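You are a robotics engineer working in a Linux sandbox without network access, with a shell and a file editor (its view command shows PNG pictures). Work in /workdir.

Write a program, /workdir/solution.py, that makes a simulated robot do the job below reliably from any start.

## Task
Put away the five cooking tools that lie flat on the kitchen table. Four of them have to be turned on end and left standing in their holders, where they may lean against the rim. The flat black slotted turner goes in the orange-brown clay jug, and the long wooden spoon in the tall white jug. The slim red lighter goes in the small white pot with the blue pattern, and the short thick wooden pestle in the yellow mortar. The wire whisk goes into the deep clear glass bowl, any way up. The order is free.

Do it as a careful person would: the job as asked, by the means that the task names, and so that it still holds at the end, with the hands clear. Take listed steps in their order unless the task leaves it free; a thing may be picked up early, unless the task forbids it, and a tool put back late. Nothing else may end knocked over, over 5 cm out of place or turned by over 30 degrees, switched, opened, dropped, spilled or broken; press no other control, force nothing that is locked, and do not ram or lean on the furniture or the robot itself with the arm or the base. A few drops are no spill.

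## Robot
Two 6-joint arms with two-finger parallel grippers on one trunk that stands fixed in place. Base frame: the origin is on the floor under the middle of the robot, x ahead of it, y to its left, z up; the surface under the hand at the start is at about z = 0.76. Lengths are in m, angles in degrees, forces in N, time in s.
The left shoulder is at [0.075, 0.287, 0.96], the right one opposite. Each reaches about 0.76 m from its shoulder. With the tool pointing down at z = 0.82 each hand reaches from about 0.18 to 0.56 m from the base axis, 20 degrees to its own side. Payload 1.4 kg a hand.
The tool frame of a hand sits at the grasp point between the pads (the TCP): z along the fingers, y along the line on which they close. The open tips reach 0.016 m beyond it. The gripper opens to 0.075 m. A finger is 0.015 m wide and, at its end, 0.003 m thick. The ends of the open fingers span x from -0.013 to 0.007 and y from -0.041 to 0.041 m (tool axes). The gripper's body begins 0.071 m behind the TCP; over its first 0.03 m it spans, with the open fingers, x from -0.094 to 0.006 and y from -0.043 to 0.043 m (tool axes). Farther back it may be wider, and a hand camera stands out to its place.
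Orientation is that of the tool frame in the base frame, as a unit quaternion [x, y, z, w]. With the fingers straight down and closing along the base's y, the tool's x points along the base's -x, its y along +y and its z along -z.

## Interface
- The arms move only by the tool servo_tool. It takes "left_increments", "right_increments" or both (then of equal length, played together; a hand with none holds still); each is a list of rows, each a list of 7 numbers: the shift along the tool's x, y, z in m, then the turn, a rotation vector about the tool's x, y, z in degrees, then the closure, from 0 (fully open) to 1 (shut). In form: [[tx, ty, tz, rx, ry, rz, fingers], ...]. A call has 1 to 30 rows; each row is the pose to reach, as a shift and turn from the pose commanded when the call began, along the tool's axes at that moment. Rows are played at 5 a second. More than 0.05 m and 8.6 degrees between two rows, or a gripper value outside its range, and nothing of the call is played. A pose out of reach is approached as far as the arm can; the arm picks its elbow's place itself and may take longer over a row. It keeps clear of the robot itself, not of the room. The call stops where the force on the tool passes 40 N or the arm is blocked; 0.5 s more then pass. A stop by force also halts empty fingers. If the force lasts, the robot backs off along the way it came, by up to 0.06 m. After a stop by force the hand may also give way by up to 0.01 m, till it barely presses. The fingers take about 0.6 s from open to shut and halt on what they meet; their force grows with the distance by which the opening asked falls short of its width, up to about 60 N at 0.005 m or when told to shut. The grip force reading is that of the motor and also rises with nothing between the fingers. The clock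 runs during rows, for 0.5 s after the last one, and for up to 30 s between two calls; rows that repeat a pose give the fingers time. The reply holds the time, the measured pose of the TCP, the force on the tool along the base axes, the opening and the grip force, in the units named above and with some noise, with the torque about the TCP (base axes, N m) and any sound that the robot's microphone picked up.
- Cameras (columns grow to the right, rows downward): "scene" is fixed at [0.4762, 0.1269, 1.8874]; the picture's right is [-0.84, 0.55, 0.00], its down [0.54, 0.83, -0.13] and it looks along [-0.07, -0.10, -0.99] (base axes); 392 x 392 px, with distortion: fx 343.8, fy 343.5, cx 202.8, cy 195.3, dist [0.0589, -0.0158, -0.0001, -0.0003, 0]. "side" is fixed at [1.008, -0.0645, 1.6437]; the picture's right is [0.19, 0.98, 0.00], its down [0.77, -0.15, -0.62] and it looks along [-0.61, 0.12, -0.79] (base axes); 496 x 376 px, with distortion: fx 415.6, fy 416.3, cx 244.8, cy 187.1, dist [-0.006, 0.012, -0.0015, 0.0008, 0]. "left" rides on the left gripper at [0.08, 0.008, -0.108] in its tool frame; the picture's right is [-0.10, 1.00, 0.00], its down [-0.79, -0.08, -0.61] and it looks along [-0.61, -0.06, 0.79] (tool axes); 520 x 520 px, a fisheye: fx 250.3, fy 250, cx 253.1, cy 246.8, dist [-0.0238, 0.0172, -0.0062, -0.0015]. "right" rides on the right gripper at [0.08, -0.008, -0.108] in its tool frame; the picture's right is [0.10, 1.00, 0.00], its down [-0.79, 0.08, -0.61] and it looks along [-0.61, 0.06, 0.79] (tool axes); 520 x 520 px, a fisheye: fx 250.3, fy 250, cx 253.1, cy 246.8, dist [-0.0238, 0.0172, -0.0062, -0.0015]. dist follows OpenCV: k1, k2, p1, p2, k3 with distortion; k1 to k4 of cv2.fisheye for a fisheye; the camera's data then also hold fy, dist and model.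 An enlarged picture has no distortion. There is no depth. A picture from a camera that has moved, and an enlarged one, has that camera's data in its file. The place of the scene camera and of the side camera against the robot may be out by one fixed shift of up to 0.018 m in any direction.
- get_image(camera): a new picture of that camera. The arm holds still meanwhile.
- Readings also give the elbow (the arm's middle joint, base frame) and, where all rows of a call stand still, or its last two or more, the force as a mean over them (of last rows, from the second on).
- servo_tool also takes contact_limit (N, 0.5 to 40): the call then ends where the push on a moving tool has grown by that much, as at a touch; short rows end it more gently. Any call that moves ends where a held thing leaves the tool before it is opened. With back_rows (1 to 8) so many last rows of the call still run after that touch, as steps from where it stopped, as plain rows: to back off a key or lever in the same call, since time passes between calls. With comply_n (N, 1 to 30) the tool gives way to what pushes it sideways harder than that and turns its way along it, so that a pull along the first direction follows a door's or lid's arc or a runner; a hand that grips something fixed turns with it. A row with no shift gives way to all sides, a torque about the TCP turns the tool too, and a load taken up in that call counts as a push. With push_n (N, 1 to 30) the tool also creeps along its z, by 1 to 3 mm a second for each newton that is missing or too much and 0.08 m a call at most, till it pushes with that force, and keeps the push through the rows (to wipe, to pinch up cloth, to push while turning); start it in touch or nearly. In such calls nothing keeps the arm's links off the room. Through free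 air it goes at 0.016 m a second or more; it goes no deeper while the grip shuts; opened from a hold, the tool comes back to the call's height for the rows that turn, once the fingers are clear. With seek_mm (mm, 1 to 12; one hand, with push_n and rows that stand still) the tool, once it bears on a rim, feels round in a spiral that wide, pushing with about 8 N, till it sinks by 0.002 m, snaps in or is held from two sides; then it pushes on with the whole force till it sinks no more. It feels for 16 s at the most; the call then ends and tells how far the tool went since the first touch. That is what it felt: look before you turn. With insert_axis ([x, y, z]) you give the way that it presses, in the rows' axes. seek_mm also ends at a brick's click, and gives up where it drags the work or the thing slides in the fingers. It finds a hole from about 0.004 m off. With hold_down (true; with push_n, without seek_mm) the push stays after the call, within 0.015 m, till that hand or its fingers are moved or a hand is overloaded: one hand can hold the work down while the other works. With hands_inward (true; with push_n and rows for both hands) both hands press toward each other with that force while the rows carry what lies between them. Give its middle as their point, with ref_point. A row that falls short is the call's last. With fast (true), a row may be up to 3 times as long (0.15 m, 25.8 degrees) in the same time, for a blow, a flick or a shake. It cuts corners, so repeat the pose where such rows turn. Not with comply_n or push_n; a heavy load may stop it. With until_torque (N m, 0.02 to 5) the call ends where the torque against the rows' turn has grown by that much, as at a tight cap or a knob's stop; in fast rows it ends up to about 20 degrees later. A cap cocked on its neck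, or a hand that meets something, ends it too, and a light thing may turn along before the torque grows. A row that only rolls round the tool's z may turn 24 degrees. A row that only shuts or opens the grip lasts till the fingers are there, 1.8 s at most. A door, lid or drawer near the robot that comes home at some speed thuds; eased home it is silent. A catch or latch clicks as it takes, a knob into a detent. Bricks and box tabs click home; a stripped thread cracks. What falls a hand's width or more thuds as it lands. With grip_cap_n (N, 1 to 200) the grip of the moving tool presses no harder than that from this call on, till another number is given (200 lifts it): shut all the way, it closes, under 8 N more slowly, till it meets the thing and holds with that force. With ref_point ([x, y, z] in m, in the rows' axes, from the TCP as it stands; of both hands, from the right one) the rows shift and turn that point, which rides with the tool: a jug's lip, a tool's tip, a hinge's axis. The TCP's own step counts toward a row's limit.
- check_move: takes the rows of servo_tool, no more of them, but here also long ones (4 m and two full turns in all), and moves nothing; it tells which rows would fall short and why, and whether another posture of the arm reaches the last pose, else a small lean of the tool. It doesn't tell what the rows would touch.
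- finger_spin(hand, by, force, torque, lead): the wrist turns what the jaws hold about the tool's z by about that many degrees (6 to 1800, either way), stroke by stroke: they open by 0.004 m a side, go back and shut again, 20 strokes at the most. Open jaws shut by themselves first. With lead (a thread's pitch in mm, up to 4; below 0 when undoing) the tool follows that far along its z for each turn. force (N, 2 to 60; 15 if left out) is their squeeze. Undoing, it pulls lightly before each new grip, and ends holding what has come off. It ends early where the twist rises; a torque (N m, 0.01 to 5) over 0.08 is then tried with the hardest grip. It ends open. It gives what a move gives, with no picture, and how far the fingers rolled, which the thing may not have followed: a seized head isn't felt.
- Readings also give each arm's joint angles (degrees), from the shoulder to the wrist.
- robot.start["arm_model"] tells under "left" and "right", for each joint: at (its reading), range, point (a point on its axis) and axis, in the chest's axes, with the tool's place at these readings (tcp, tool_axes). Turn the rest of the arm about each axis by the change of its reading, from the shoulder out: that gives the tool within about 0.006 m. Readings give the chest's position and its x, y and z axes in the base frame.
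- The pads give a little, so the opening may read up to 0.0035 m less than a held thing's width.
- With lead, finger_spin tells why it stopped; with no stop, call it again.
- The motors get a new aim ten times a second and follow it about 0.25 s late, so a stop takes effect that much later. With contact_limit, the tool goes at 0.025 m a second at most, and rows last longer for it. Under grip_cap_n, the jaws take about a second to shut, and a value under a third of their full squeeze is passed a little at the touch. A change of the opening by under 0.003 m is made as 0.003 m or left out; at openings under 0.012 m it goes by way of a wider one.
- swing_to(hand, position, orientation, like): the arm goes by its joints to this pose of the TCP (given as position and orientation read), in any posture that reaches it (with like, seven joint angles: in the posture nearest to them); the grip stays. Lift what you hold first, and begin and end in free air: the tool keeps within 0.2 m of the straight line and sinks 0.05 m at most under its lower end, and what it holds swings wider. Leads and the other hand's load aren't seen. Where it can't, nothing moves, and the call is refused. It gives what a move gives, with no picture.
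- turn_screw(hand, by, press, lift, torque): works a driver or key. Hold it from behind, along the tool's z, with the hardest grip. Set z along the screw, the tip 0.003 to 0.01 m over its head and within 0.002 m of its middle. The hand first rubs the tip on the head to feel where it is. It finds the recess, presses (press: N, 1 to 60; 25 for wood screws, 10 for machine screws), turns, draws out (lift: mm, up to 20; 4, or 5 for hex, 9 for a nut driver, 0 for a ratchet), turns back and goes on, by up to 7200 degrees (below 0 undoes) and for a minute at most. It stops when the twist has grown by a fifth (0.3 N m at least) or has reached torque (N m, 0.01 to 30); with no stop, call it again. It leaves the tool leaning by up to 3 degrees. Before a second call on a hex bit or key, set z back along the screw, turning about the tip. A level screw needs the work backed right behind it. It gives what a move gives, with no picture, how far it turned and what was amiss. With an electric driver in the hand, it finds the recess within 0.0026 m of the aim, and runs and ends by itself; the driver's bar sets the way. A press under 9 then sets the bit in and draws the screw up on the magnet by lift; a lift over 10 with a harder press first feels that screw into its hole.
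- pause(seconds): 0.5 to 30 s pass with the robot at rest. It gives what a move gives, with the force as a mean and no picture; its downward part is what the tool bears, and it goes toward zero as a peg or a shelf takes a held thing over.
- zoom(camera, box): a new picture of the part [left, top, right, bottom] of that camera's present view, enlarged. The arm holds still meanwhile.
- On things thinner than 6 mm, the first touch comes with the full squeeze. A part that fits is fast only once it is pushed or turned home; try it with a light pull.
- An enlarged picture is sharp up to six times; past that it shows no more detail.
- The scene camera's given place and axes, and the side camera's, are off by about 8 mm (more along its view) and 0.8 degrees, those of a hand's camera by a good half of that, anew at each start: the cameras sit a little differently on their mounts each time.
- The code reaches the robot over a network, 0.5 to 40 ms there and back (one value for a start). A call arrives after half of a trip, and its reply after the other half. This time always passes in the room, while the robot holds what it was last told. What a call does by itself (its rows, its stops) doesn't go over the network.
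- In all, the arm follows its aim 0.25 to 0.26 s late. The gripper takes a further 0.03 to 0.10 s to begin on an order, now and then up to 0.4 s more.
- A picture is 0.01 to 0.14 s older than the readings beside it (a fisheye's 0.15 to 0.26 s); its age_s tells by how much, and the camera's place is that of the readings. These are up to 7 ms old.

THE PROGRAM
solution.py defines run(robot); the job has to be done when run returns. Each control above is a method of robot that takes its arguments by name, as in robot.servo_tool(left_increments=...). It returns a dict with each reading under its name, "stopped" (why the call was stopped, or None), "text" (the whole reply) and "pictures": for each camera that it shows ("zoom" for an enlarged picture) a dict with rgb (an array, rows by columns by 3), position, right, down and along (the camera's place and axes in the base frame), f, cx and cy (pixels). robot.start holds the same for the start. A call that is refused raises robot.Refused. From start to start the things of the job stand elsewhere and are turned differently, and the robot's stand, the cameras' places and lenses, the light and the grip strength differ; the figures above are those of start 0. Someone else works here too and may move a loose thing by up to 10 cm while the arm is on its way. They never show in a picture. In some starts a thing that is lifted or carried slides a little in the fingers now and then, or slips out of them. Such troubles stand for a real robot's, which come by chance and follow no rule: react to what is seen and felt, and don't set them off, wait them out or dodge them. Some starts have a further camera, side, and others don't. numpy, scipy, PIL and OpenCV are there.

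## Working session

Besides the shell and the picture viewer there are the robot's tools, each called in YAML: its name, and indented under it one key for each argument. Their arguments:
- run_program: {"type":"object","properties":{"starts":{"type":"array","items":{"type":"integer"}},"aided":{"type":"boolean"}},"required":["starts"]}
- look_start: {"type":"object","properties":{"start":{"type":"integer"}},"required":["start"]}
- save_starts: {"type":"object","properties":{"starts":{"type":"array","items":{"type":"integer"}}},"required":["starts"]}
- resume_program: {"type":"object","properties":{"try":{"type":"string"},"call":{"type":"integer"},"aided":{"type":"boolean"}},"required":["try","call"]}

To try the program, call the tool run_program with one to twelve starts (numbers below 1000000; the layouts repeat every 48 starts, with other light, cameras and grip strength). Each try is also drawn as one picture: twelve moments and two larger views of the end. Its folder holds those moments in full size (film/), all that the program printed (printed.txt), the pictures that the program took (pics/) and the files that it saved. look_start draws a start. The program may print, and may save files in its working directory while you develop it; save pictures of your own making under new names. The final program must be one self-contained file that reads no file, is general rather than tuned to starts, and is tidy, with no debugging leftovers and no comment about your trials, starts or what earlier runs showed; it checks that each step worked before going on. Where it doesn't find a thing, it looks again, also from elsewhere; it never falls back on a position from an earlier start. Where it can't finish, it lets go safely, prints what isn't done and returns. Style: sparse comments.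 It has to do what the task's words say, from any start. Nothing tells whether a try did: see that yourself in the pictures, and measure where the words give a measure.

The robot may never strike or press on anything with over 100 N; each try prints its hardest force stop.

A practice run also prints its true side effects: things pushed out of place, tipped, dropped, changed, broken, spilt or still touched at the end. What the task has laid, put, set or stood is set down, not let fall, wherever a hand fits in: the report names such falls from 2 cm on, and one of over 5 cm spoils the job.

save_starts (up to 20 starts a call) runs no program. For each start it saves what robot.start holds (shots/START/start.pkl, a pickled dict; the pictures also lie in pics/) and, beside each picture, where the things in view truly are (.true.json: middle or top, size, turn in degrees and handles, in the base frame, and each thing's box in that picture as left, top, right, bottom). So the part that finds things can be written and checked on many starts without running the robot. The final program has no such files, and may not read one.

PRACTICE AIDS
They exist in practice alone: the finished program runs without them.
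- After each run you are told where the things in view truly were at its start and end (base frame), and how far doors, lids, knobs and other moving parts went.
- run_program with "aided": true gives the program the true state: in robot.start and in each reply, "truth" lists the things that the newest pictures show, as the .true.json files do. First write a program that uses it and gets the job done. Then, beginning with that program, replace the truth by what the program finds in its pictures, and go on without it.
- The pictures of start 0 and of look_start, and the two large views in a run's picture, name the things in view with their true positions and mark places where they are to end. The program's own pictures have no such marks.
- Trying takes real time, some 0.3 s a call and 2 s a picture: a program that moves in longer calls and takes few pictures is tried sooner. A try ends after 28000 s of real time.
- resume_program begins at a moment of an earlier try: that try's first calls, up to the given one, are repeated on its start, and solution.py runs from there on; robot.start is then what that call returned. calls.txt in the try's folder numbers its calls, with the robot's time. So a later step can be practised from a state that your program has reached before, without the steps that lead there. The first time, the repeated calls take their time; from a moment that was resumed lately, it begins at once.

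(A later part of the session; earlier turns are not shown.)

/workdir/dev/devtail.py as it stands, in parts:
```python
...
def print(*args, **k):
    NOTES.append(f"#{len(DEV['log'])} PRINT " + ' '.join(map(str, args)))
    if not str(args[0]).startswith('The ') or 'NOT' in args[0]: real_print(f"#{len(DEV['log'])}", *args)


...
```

View /workdir/dev/sheet.png

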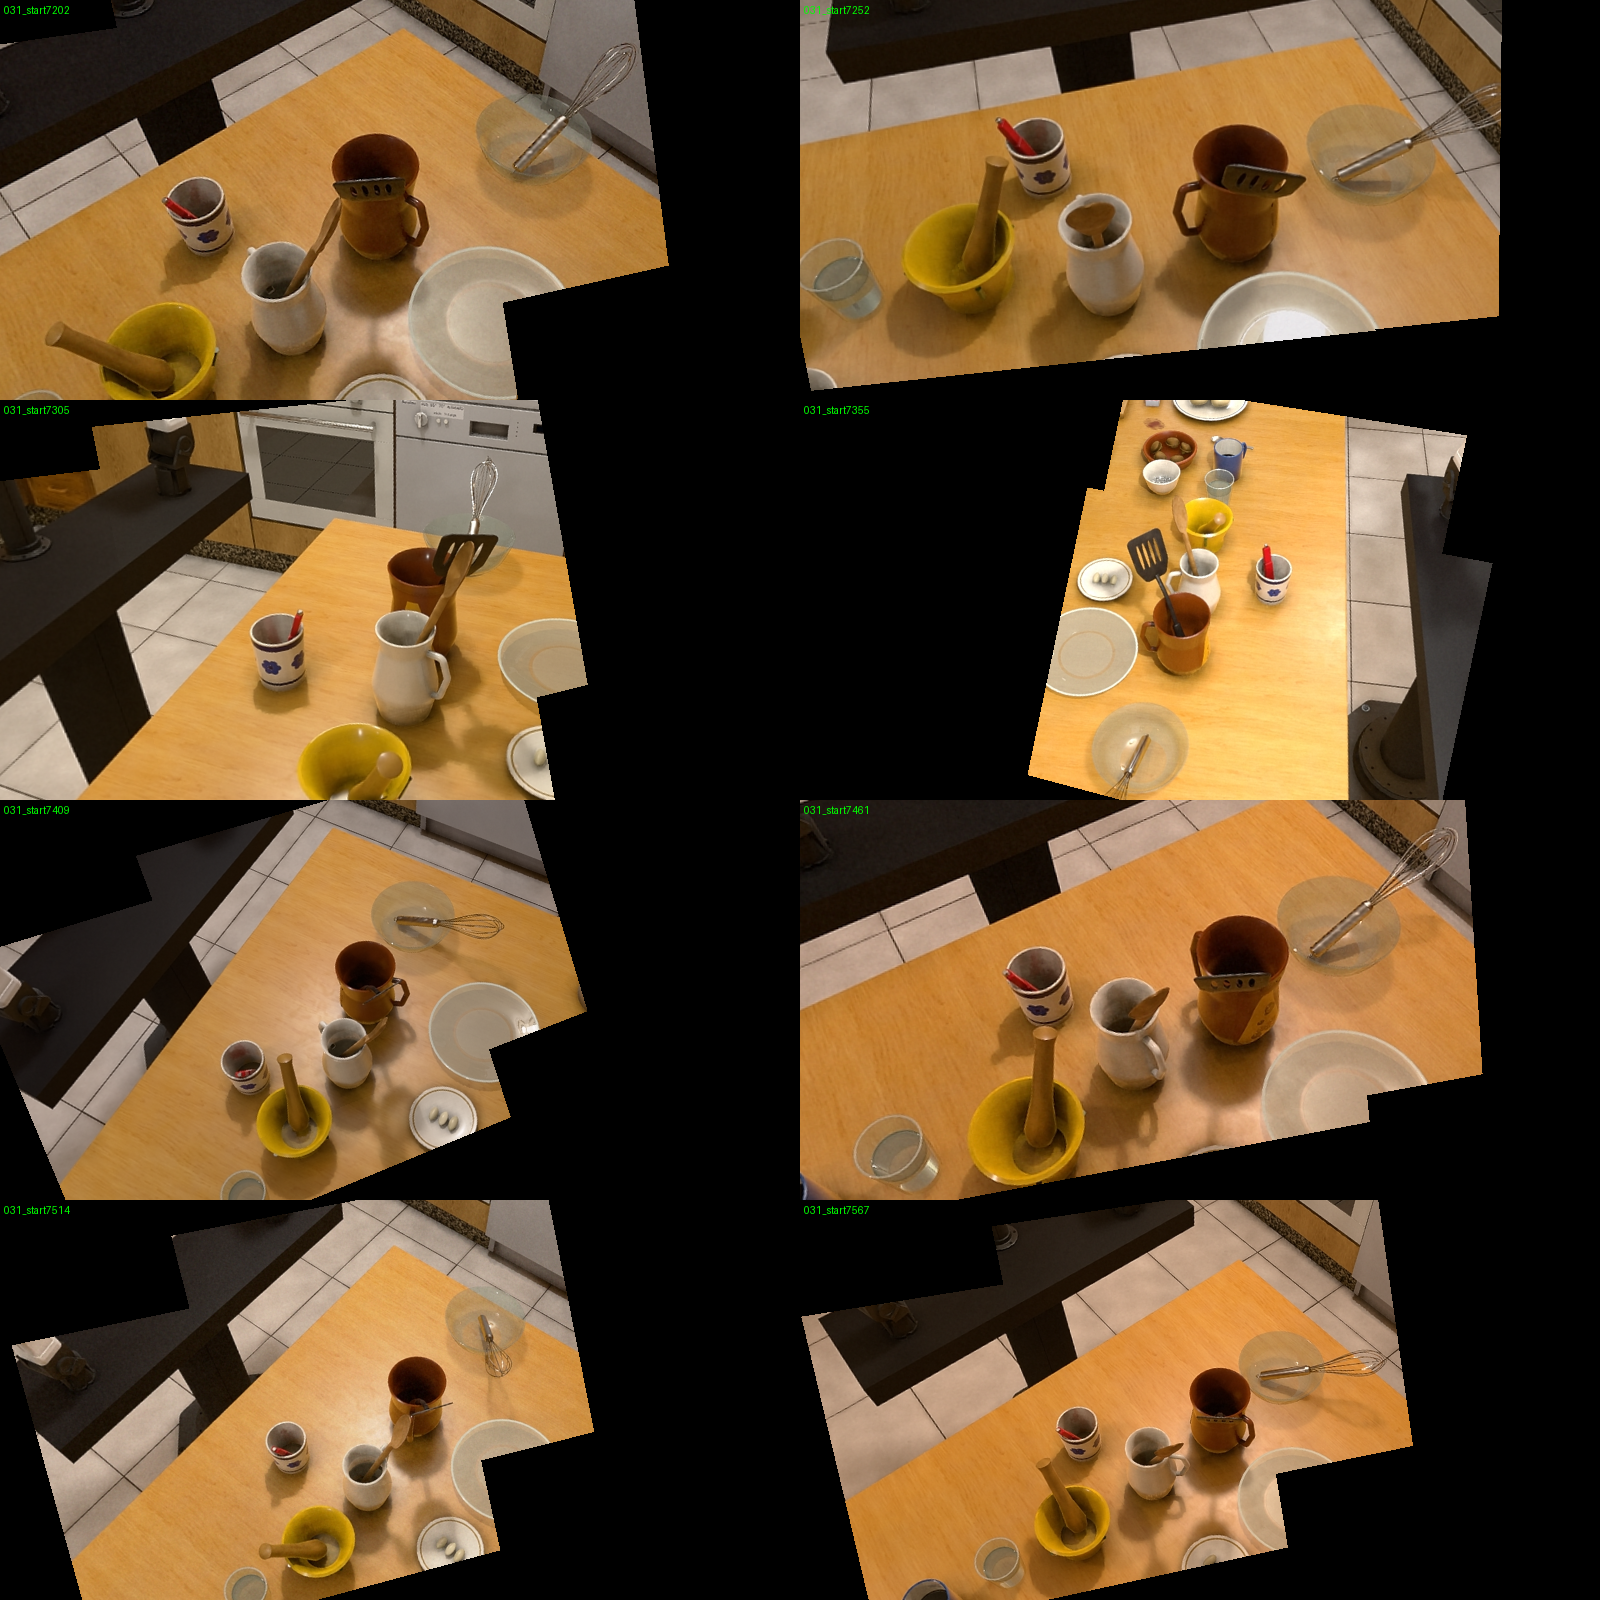

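run_program:
  starts: [7683,7734,7786,7837,7887,7940,7991,8041]

```text
start 7683: the program ran to its end; ended at 378 s after 313 calls; force stops 0; side effects: none; picture: runs/032_start7683/film.png
truly, at the start (base frame, m): pestle middle [0.526, -0.179, 0.783], turned 12.0 degrees; mortar top [0.68, -0.254, 0.774], turned -12.0 degrees; turner middle [0.359, 0.173, 0.77], turned 90.0 degrees; clay jug top [0.648, 0.186, 0.765], turned 85.0 degrees; wooden spoon middle [0.407, -0.207, 0.77], turned 6.0 degrees; lighter middle [0.545, 0.017, 0.766], turned 0.0 degrees; lighter pot top [0.465, -0.028, 0.765], turned 71.0 degrees; whisk middle [0.469, 0.266, 0.787], turned -94.0 degrees; glass bowl middle [0.678, 0.394, 0.796], turned -88.0 degrees; blue and white pot middle [0.465, -0.028, 0.808], turned 71.0 degrees; clay jug middle [0.632, 0.187, 0.843], turned 85.0 degrees; mug middle [0.62, -0.542, 0.806], turned -130.0 degrees; water glass middle [0.64, -0.4, 0.808], turned -90.0 degrees
truly, at the end (base frame, m): pestle middle [0.682, -0.301, 0.858], turned 53.0 degrees; mortar top [0.68, -0.254, 0.774], turned -12.0 degrees; turner middle [0.681, 0.155, 0.908], turned -48.0 degrees; clay jug top [0.648, 0.186, 0.765], turned 85.0 degrees; wooden spoon middle [0.686, -0.036, 0.903], turned 43.0 degrees; milk jug top [0.667, -0.055, 0.765], turned -134.0 degrees; lighter middle [0.486, -0.029, 0.83], turned 82.0 degrees; lighter pot top [0.465, -0.028, 0.765], turned 71.0 degrees; whisk middle [0.686, 0.468, 0.845], turned 90.0 degrees; glass bowl middle [0.678, 0.394, 0.796], turned -88.0 degrees
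The pestle is in the mortar.
The whisk is in the bowl.
The lighter is in the pot.
The spoon is in the white jug.
The turner is in the clay jug.

start 7734: the program ran to its end; ended at 466 s after 399 calls; force stops 0; side effects: none; picture: runs/032_start7734/film.png
truly, at the start (base frame, m): pestle middle [0.307, -0.28, 0.783], turned -95.0 degrees; mortar top [0.554, -0.302, 0.774], turned -106.0 degrees; turner middle [0.306, 0.227, 0.77], turned 86.0 degrees; clay jug top [0.61, 0.04, 0.765], turned -90.0 degrees; wooden spoon middle [0.316, -0.158, 0.77], turned -102.0 degrees; milk jug top [0.6, -0.115, 0.765], turned -60.0 degrees; lighter middle [0.495, -0.033, 0.766], turned 0.0 degrees; lighter pot top [0.42, -0.101, 0.765], turned -2.0 degrees; whisk middle [0.471, 0.22, 0.787], turned -81.0 degrees; glass bowl middle [0.659, 0.296, 0.796], turned 98.0 degrees; blue and white pot middle [0.42, -0.101, 0.808], turned -2.0 degrees; clay jug middle [0.626, 0.04, 0.843], turned -90.0 degrees; milk jug middle [0.606, -0.126, 0.835], turned -60.0 degrees; mortar middle [0.554, -0.302, 0.804], turned -106.0 degrees
truly, at the end (base frame, m): pestle middle [0.602, -0.302, 0.858], turned 68.0 degrees; mortar top [0.554, -0.302, 0.774], turned -106.0 degrees; turner middle [0.643, 0.009, 0.908], turned -45.0 degrees; clay jug top [0.61, 0.04, 0.765], turned -90.0 degrees; wooden spoon middle [0.626, -0.113, 0.904], turned -4.0 degrees; milk jug top [0.6, -0.115, 0.765], turned -60.0 degrees; lighter middle [0.441, -0.109, 0.83], turned 71.0 degrees; whisk middle [0.704, 0.237, 0.845], turned -48.0 degrees; glass bowl middle [0.659, 0.296, 0.796], turned 98.0 degrees
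The pestle is in the mortar.
The whisk is in the bowl.
The lighter is in the pot.
The spoon is in the white jug.
The turner is in the clay jug.

start 7786: the program ran to its end; ended at 569 s after 442 calls; force stops 0; side effects: none; picture: runs/032_start7786/film.png
truly, at the start (base frame, m): pestle middle [0.416, -0.302, 0.783], turned -84.0 degrees; mortar top [0.607, -0.242, 0.774], turned -173.0 degrees; turner middle [0.369, 0.21, 0.77], turned 101.0 degrees; clay jug top [0.677, 0.132, 0.765], turned 74.0 degrees; wooden spoon middle [0.403, -0.18, 0.77], turned -91.0 degrees; milk jug top [0.697, -0.085, 0.765], turned -12.0 degrees; lighter middle [0.545, 0.017, 0.766], turned 0.0 degrees; lighter pot top [0.515, -0.107, 0.765], turned -89.0 degrees; whisk middle [0.48, 0.25, 0.787], turned -90.0 degrees; glass bowl middle [0.683, 0.374, 0.796], turned 98.0 degrees; blue and white pot middle [0.515, -0.107, 0.808], turned -89.0 degrees; clay jug middle [0.662, 0.136, 0.843], turned 74.0 degrees; mortar middle [0.607, -0.242, 0.804], turned -173.0 degrees
truly, at the end (base frame, m): pestle middle [0.561, -0.254, 0.857], turned -151.0 degrees; mortar top [0.607, -0.242, 0.774], turned -173.0 degrees; turner middle [0.712, 0.102, 0.908], turned -44.0 degrees; clay jug top [0.677, 0.132, 0.765], turned 74.0 degrees; wooden spoon middle [0.721, -0.095, 0.904], turned -33.0 degrees; lighter middle [0.525, -0.123, 0.829], turned 17.0 degrees; lighter pot top [0.515, -0.107, 0.765], turned -89.0 degrees; whisk middle [0.67, 0.448, 0.843], turned 93.0 degrees; glass bowl middle [0.683, 0.374, 0.796], turned 98.0 degrees
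Trying again: the whisk has been moved
The pestle is in the mortar.
The whisk is in the bowl.
The lighter is in the pot.
The spoon is in the white jug.
The turner is in the clay jug.

start 7837: the program ran to its end; ended at 428 s after 347 calls; force stops 0; side effects: none; picture: runs/032_start7837/film.png
truly, at the start (base frame, m): pestle middle [0.416, -0.352, 0.783], turned -84.0 degrees; mortar top [0.685, -0.304, 0.774], turned 178.0 degrees; turner middle [0.363, 0.16, 0.77], turned -99.0 degrees; clay jug top [0.647, 0.011, 0.765], turned -159.0 degrees; wooden spoon middle [0.403, -0.23, 0.77], turned -91.0 degrees; milk jug top [0.658, -0.16, 0.765], turned 3.0 degrees; lighter middle [0.545, -0.033, 0.766], turned 0.0 degrees; lighter pot top [0.501, -0.254, 0.765], turned 133.0 degrees; whisk middle [0.48, 0.2, 0.787], turned -90.0 degrees; glass bowl middle [0.722, 0.315, 0.796], turned -172.0 degrees; blue and white pot middle [0.501, -0.254, 0.808], turned 133.0 degrees; milk jug middle [0.67, -0.159, 0.835], turned 3.0 degrees; clay jug middle [0.653, -0.004, 0.843], turned -159.0 degrees
truly, at the end (base frame, m): pestle middle [0.649, -0.273, 0.856], turned 162.0 degrees; mortar top [0.685, -0.304, 0.774], turned 178.0 degrees; turner middle [0.679, -0.022, 0.907], turned -47.0 degrees; wooden spoon middle [0.685, -0.159, 0.903], turned 3.0 degrees; milk jug top [0.658, -0.16, 0.765], turned 3.0 degrees; lighter middle [0.51, -0.27, 0.829], turned 31.0 degrees; lighter pot top [0.501, -0.254, 0.765], turned 133.0 degrees; whisk middle [0.761, 0.385, 0.838], turned 59.0 degrees; glass bowl middle [0.722, 0.315, 0.796], turned -172.0 degrees
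The pestle is in the mortar.
The whisk is in the bowl.
The lighter is in the pot.
The spoon is in the white jug.
The turner is in the clay jug.

start 7887: the program ran to its end; ended at 482 s after 397 calls; force stops 0; side effects: none; picture: runs/032_start7887/film.png
truly, at the start (base frame, m): pestle middle [0.366, -0.302, 0.783], turned -84.0 degrees; mortar top [0.607, -0.257, 0.774], turned 65.0 degrees; turner middle [0.289, 0.183, 0.77], turned 88.0 degrees; clay jug top [0.61, 0.09, 0.765], turned -90.0 degrees; wooden spoon middle [0.353, -0.18, 0.77], turned -91.0 degrees; milk jug top [0.657, -0.105, 0.765], turned 89.0 degrees; lighter middle [0.495, 0.017, 0.766], turned 0.0 degrees; lighter pot top [0.459, -0.154, 0.765], turned 79.0 degrees; whisk middle [0.398, 0.168, 0.787], turned 100.0 degrees; glass bowl middle [0.579, 0.292, 0.796], turned 85.0 degrees; mug middle [0.57, -0.542, 0.806], turned -130.0 degrees; blue and white pot middle [0.459, -0.154, 0.808], turned 79.0 degrees; clay jug middle [0.626, 0.09, 0.843], turned -90.0 degrees; water glass middle [0.59, -0.4, 0.808], turned -90.0 degrees
truly, at the end (base frame, m): pestle middle [0.582, -0.217, 0.854], turned -176.0 degrees; mortar top [0.607, -0.257, 0.774], turned 65.0 degrees; turner middle [0.654, 0.074, 0.908], turned -14.0 degrees; clay jug top [0.61, 0.09, 0.765], turned -90.0 degrees; wooden spoon middle [0.686, -0.105, 0.91], turned -6.0 degrees; milk jug top [0.657, -0.105, 0.765], turned 89.0 degrees; lighter middle [0.461, -0.173, 0.829], turned -9.0 degrees; lighter pot top [0.459, -0.154, 0.765], turned 79.0 degrees; whisk middle [0.585, 0.365, 0.846], turned 85.0 degrees; glass bowl middle [0.579, 0.292, 0.796], turned 85.0 degrees
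The pestle is in the mortar.
The whisk is in the bowl.
The lighter is in the pot.
The spoon is in the white jug.
The turner is in the clay jug.

start 7940: the program ran to its end; ended at 585 s after 483 calls; force stops 0; side effects: none; picture: runs/032_start7940/film.png
truly, at the start (base frame, m): pestle middle [0.416, -0.252, 0.783], turned -84.0 degrees; mortar top [0.761, -0.218, 0.774], turned 78.0 degrees; turner middle [0.38, 0.23, 0.77], turned -90.0 degrees; clay jug top [0.668, 0.137, 0.765], turned 13.0 degrees; wooden spoon middle [0.403, -0.13, 0.77], turned -91.0 degrees; milk jug top [0.653, -0.047, 0.765], turned 71.0 degrees; lighter middle [0.545, 0.067, 0.766], turned 0.0 degrees; lighter pot top [0.501, -0.088, 0.765], turned 49.0 degrees; whisk middle [0.495, 0.307, 0.787], turned 102.0 degrees; glass bowl middle [0.744, 0.404, 0.796], turned -87.0 degrees; blue and white pot middle [0.501, -0.088, 0.808], turned 49.0 degrees; mug middle [0.62, -0.492, 0.806], turned -130.0 degrees; clay jug middle [0.664, 0.152, 0.843], turned 13.0 degrees; water glass middle [0.64, -0.35, 0.808], turned -90.0 degrees
truly, at the end (base frame, m): pestle middle [0.764, -0.265, 0.858], turned 91.0 degrees; mortar top [0.761, -0.218, 0.774], turned 78.0 degrees; turner middle [0.713, 0.133, 0.908], turned -6.0 degrees; clay jug top [0.668, 0.137, 0.765], turned 13.0 degrees; wooden spoon middle [0.68, -0.048, 0.903], turned 2.0 degrees; milk jug top [0.653, -0.047, 0.765], turned 71.0 degrees; lighter middle [0.501, -0.106, 0.828], turned -4.0 degrees; lighter pot top [0.501, -0.088, 0.765], turned 49.0 degrees; whisk middle [0.777, 0.476, 0.839], turned 80.0 degrees; glass bowl middle [0.744, 0.404, 0.796], turned -87.0 degrees
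Trying again: the whisk has been moved
The pestle is in the mortar.
The whisk is in the bowl.
The lighter is in the pot.
The spoon is in the white jug.
The turner is in the clay jug.

start 7991: the program ran to its end; ended at 477 s after 390 calls; force stops 0; side effects: none; picture: runs/032_start7991/film.png
truly, at the start (base frame, m): pestle middle [0.416, -0.302, 0.783], turned -84.0 degrees; mortar top [0.721, -0.279, 0.774], turned 0.0 degrees; turner middle [0.369, 0.23, 0.77], turned -85.0 degrees; clay jug top [0.632, 0.107, 0.765], turned -179.0 degrees; wooden spoon middle [0.403, -0.18, 0.77], turned -91.0 degrees; milk jug top [0.666, -0.108, 0.765], turned 3.0 degrees; lighter middle [0.545, 0.017, 0.766], turned 0.0 degrees; lighter pot top [0.555, -0.113, 0.765], turned 171.0 degrees; whisk middle [0.48, 0.25, 0.787], turned -90.0 degrees; glass bowl middle [0.657, 0.373, 0.796], turned 113.0 degrees; clay jug middle [0.632, 0.091, 0.843], turned -179.0 degrees; blue and white pot middle [0.555, -0.113, 0.808], turned 171.0 degrees; mug middle [0.62, -0.542, 0.806], turned -130.0 degrees; water glass middle [0.64, -0.4, 0.808], turned -90.0 degrees
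truly, at the end (base frame, m): pestle middle [0.687, -0.245, 0.858], turned 161.0 degrees; mortar top [0.721, -0.279, 0.774], turned 0.0 degrees; turner middle [0.669, 0.079, 0.908], turned -41.0 degrees; wooden spoon middle [0.687, -0.091, 0.903], turned 28.0 degrees; milk jug top [0.666, -0.108, 0.765], turned 3.0 degrees; lighter middle [0.571, -0.125, 0.83], turned 47.0 degrees; lighter pot top [0.555, -0.113, 0.765], turned 171.0 degrees; whisk middle [0.708, 0.318, 0.846], turned -43.0 degrees; glass bowl middle [0.657, 0.373, 0.796], turned 113.0 degrees
The pestle is in the mortar.
The whisk is in the bowl.
The lighter is in the pot.
The spoon is in the white jug.
The turner is in the clay jug.

start 8041: the program ran to its end; ended at 656 s after 507 calls; force stops 0; side effects: none; picture: runs/032_start8041/film.png
truly, at the start (base frame, m): pestle middle [0.366, -0.302, 0.783], turned -84.0 degrees; mortar top [0.621, -0.241, 0.774], turned 171.0 degrees; turner middle [0.33, 0.18, 0.77], turned -90.0 degrees; clay jug top [0.639, 0.083, 0.765], turned 92.0 degrees; wooden spoon middle [0.353, -0.18, 0.77], turned -91.0 degrees; milk jug top [0.614, -0.085, 0.765], turned 1.0 degrees; lighter middle [0.495, 0.017, 0.766], turned 0.0 degrees; lighter pot top [0.464, -0.217, 0.765], turned -79.0 degrees; whisk middle [0.43, 0.335, 0.787], turned 97.0 degrees; glass bowl middle [0.6, 0.27, 0.796], turned -90.0 degrees; blue and white pot middle [0.464, -0.217, 0.808], turned -79.0 degrees; milk jug middle [0.626, -0.085, 0.835], turned 1.0 degrees; clay jug middle [0.623, 0.082, 0.843], turned 92.0 degrees
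truly, at the end (base frame, m): pestle middle [0.6, -0.198, 0.856], turned -157.0 degrees; mortar top [0.621, -0.241, 0.774], turned 171.0 degrees; turner middle [0.672, 0.052, 0.908], turned -38.0 degrees; wooden spoon middle [0.644, -0.081, 0.913], turned 28.0 degrees; milk jug top [0.614, -0.085, 0.765], turned 1.0 degrees; lighter middle [0.47, -0.236, 0.83], turned 4.0 degrees; lighter pot top [0.464, -0.217, 0.765], turned -79.0 degrees; whisk middle [0.602, 0.344, 0.845], turned 87.0 degrees; glass bowl middle [0.6, 0.27, 0.796], turned -90.0 degrees
Trying again: the lighter isn't under the fingers
The pestle is in the mortar.
The whisk is in the bowl.
The lighter is in the pot.
The spoon is in the white jug.
The turner is in the clay jug.
```

```bash
cd /workdir; md5sum solution.py; cd dev; python3 sheet.py 032; python3 - <<'E'
import numpy as np
D={
7683:[((.682,-.301),(.68,-.254)),((.681,.155),(.648,.186)),((.686,-.036),(.667,-.055)),((.486,-.029),(.465,-.028)),((.686,.468),(.678,.394))],
7734:[((.602,-.302),(.554,-.302)),((.643,.009),(.61,.04)),((.626,-.113),(.6,-.115)),((.441,-.109),(.42,-.101)),((.704,.237),(.659,.296))],
7786:[((.561,-.254),(.607,-.242)),((.712,.102),(.677,.132)),((.721,-.095),(.697,-.085)),((.525,-.123),(.515,-.107)),((.67,.448),(.683,.374))],
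7837:[((.649,-.273),(.685,-.304)),((.679,-.022),(.647,.011)),((.685,-.159),(.658,-.16)),((.51,-.27),(.501,-.254)),((.761,.385),(.722,.315))],
7887:[((.582,-.217),(.607,-.257)),((.654,.074),(.61,.09)),((.686,-.105),(.657,-.105)),((.461,-.173),(.459,-.154)),((.585,.365),(.579,.292))],
7940:[((.764,-.265),(.761,-.218)),((.713,.133),(.668,.137)),((.68,-.048),(.653,-.047)),((.501,-.106),(.501,-.088)),((.777,.476),(.744,.404))],
7991:[((.687,-.245),(.721,-.279)),((.669,.079),(.632,.107)),((.687,-.091),(.666,-.108)),((.571,-.125),(.555,-.113)),((.708,.318),(.657,.373))],
8041:[((.6,-.198),(.621,-.241)),((.672,.052),(.639,.083)),((.644,-.081),(.614,-.085)),((.47,-.236),(.464,-.217)),((.602,.344),(.6,.27))],
}
for k,v in D.items(): print(k,[round(1000*np.hypot(a[0]-b[0],a[1]-b[1])) for a,b in v])
E
ls /workdir/runs/032_start8041; cat /workdir/runs/032_start8041/printed.txt
```

```text
048de6405a3d50f60a258d3c2a97e535  solution.py
7683 [47, 45, 27, 21, 74]
7734 [48, 45, 26, 22, 74]
7786 [48, 46, 26, 19, 75]
7837 [48, 46, 27, 18, 80]
7887 [47, 47, 29, 19, 73]
7940 [47, 45, 27, 18, 79]
7991 [48, 46, 27, 20, 75]
8041 [48, 45, 30, 20, 74]
calls.txt
film
film.png
pics
printed.txt
solution.py
Trying again: the lighter isn't under the fingers
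The pestle is in the mortar.
The whisk is in the bowl.
The lighter is in the pot.
The spoon is in the white jug.
The turner is in the clay jug.
```

View /workdir/dev/sheet.png

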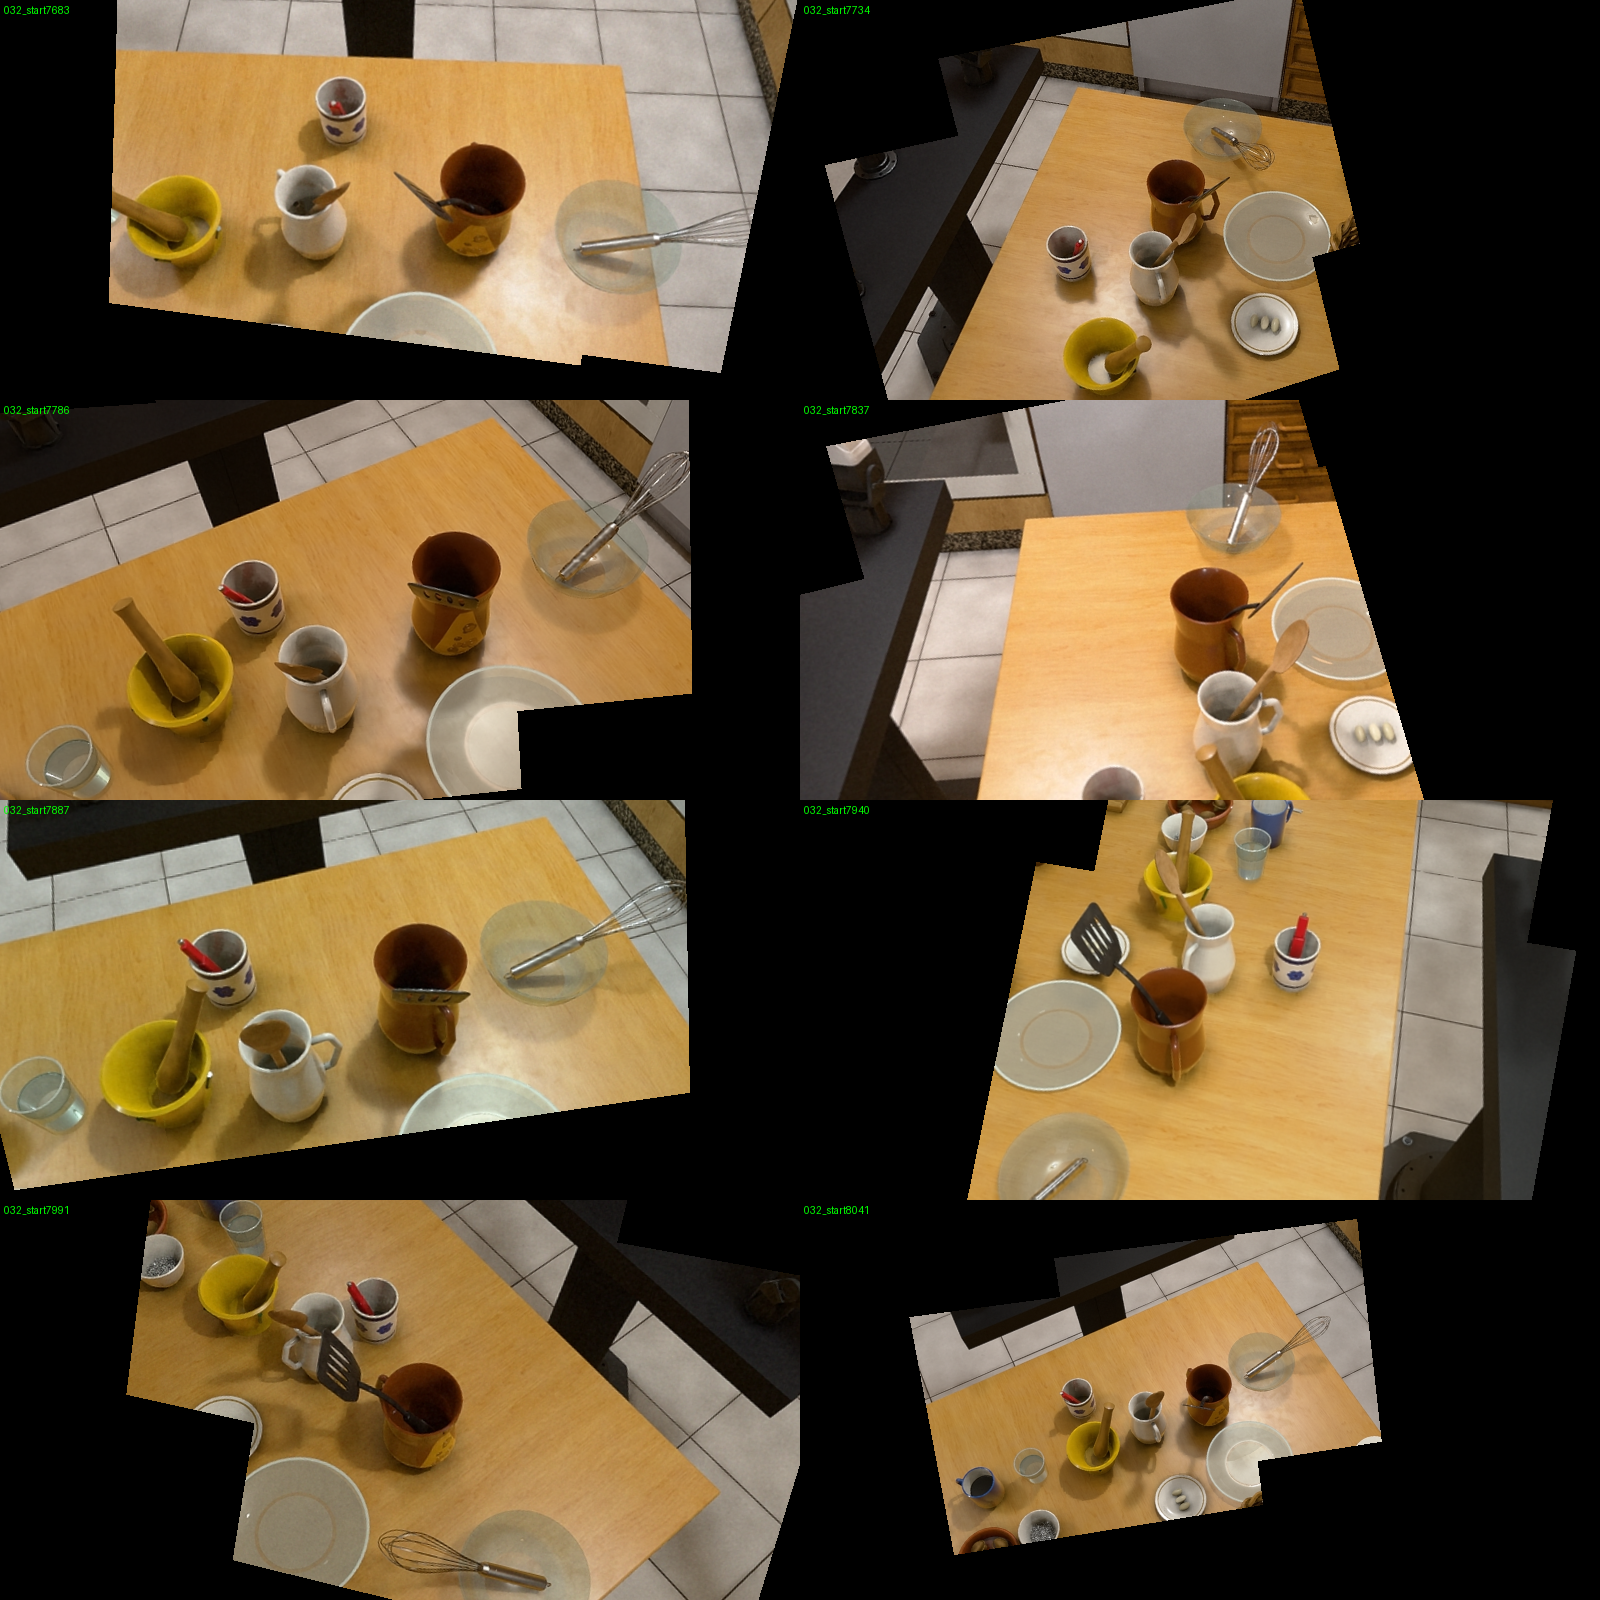

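```bash
cd /workdir; grep -H -v "^The .* is in the" runs/031_*/printed.txt runs/032_*/printed.txt; echo; for d in runs/031_* runs/032_*; do md5sum $d/solution.py; done | cut -c1-32 | sort | uniq -c; echo; grep -n -i -E "open\(|pickle|truth|imwrite|imread|\.save|start [0-9]|trial|debug" solution.py; grep -n -E "^(import|from) " solution.py; grep -c "#" solution.py; grep -n "isn't under the fingers" solution.py; ls runs/032_start8041/pics | head -80
```

```text
runs/031_start7202/printed.txt:Trying again: the left arm stopped: stopped in row 4 (left hand): the held thing left the tool; the commanded pose is now the measured one
runs/031_start7202/printed.txt:Trying again: the left arm stopped: stopped in row 4 (left hand): the held thing left the tool; the commanded pose is now the measured one
runs/031_start7305/printed.txt:Trying again: the whisk has been moved
runs/031_start7355/printed.txt:Trying again: the whisk has been moved
runs/031_start7461/printed.txt:Trying again: the left arm stopped: stopped in row 4 (left hand): the held thing left the tool; the commanded pose is now the measured one
runs/031_start7567/printed.txt:Trying again: the left arm stopped: stopped in row 5 (left hand): the held thing left the tool; the commanded pose is now the measured one
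runs/032_start7786/printed.txt:Trying again: the whisk has been moved
runs/032_start7940/printed.txt:Trying again: the whisk has been moved
runs/032_start8041/printed.txt:Trying again: the lighter isn't under the fingers

     16 048de6405a3d50f60a258d3c2a97e535

6:import copy
7:import itertools
8:from collections import namedtuple
9:from contextlib import suppress
11:import cv2
12:import numpy as np
13:from scipy.spatial.transform import Rotation as Rot
17
1510:                    raise Trouble(f"the {name} isn't under the fingers")
000_left.json
000_left.png
000_right.json
000_right.png
000_scene.json
000_scene.png
000_side.json
000_side.png
004_zoom.json
004_zoom.png
005_zoom.json
005_zoom.png
006_zoom.json
006_zoom.png
007_zoom.json
007_zoom.png
008_zoom.json
008_zoom.png
009_zoom.json
009_zoom.png
010_zoom.json
010_zoom.png
011_zoom.json
011_zoom.png
016_left.json
016_left.png
019_left.json
019_left.png
023_left.json
023_left.png
027_left.json
027_left.png
030_left.json
030_left.png
034_left.json
034_left.png
041_right.json
041_right.png
044_right.json
044_right.png
048_right.json
048_right.png
052_right.json
052_right.png
055_right.json
055_right.png
059_right.json
059_right.png
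062_zoom.json
062_zoom.png
064_zoom.json
064_zoom.png
065_zoom.json
065_zoom.png
066_zoom.json
066_zoom.png
067_zoom.json
067_zoom.png
068_zoom.json
068_zoom.png
069_zoom.json
069_zoom.png
070_zoom.json
070_zoom.png
075_right.json
075_right.png
076_zoom.json
076_zoom.png
077_zoom.json
077_zoom.png
086_right.json
086_right.png
087_zoom.json
087_zoom.png
088_zoom.json
088_zoom.png
092_right.json
092_right.png
093_zoom.json
093_zoom.png
```

View /workdir/runs/032_start8041/film.png

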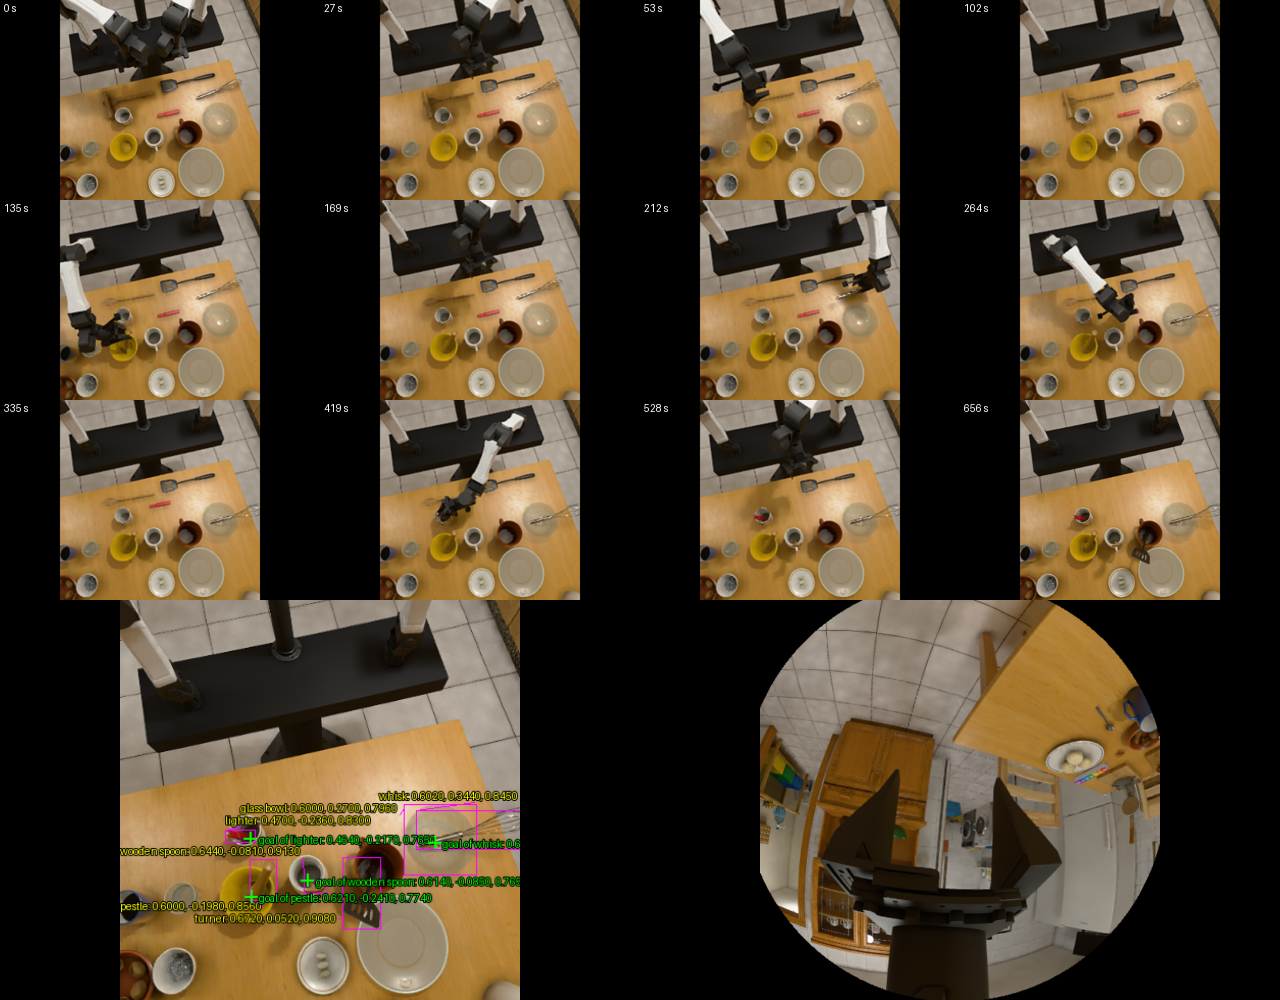

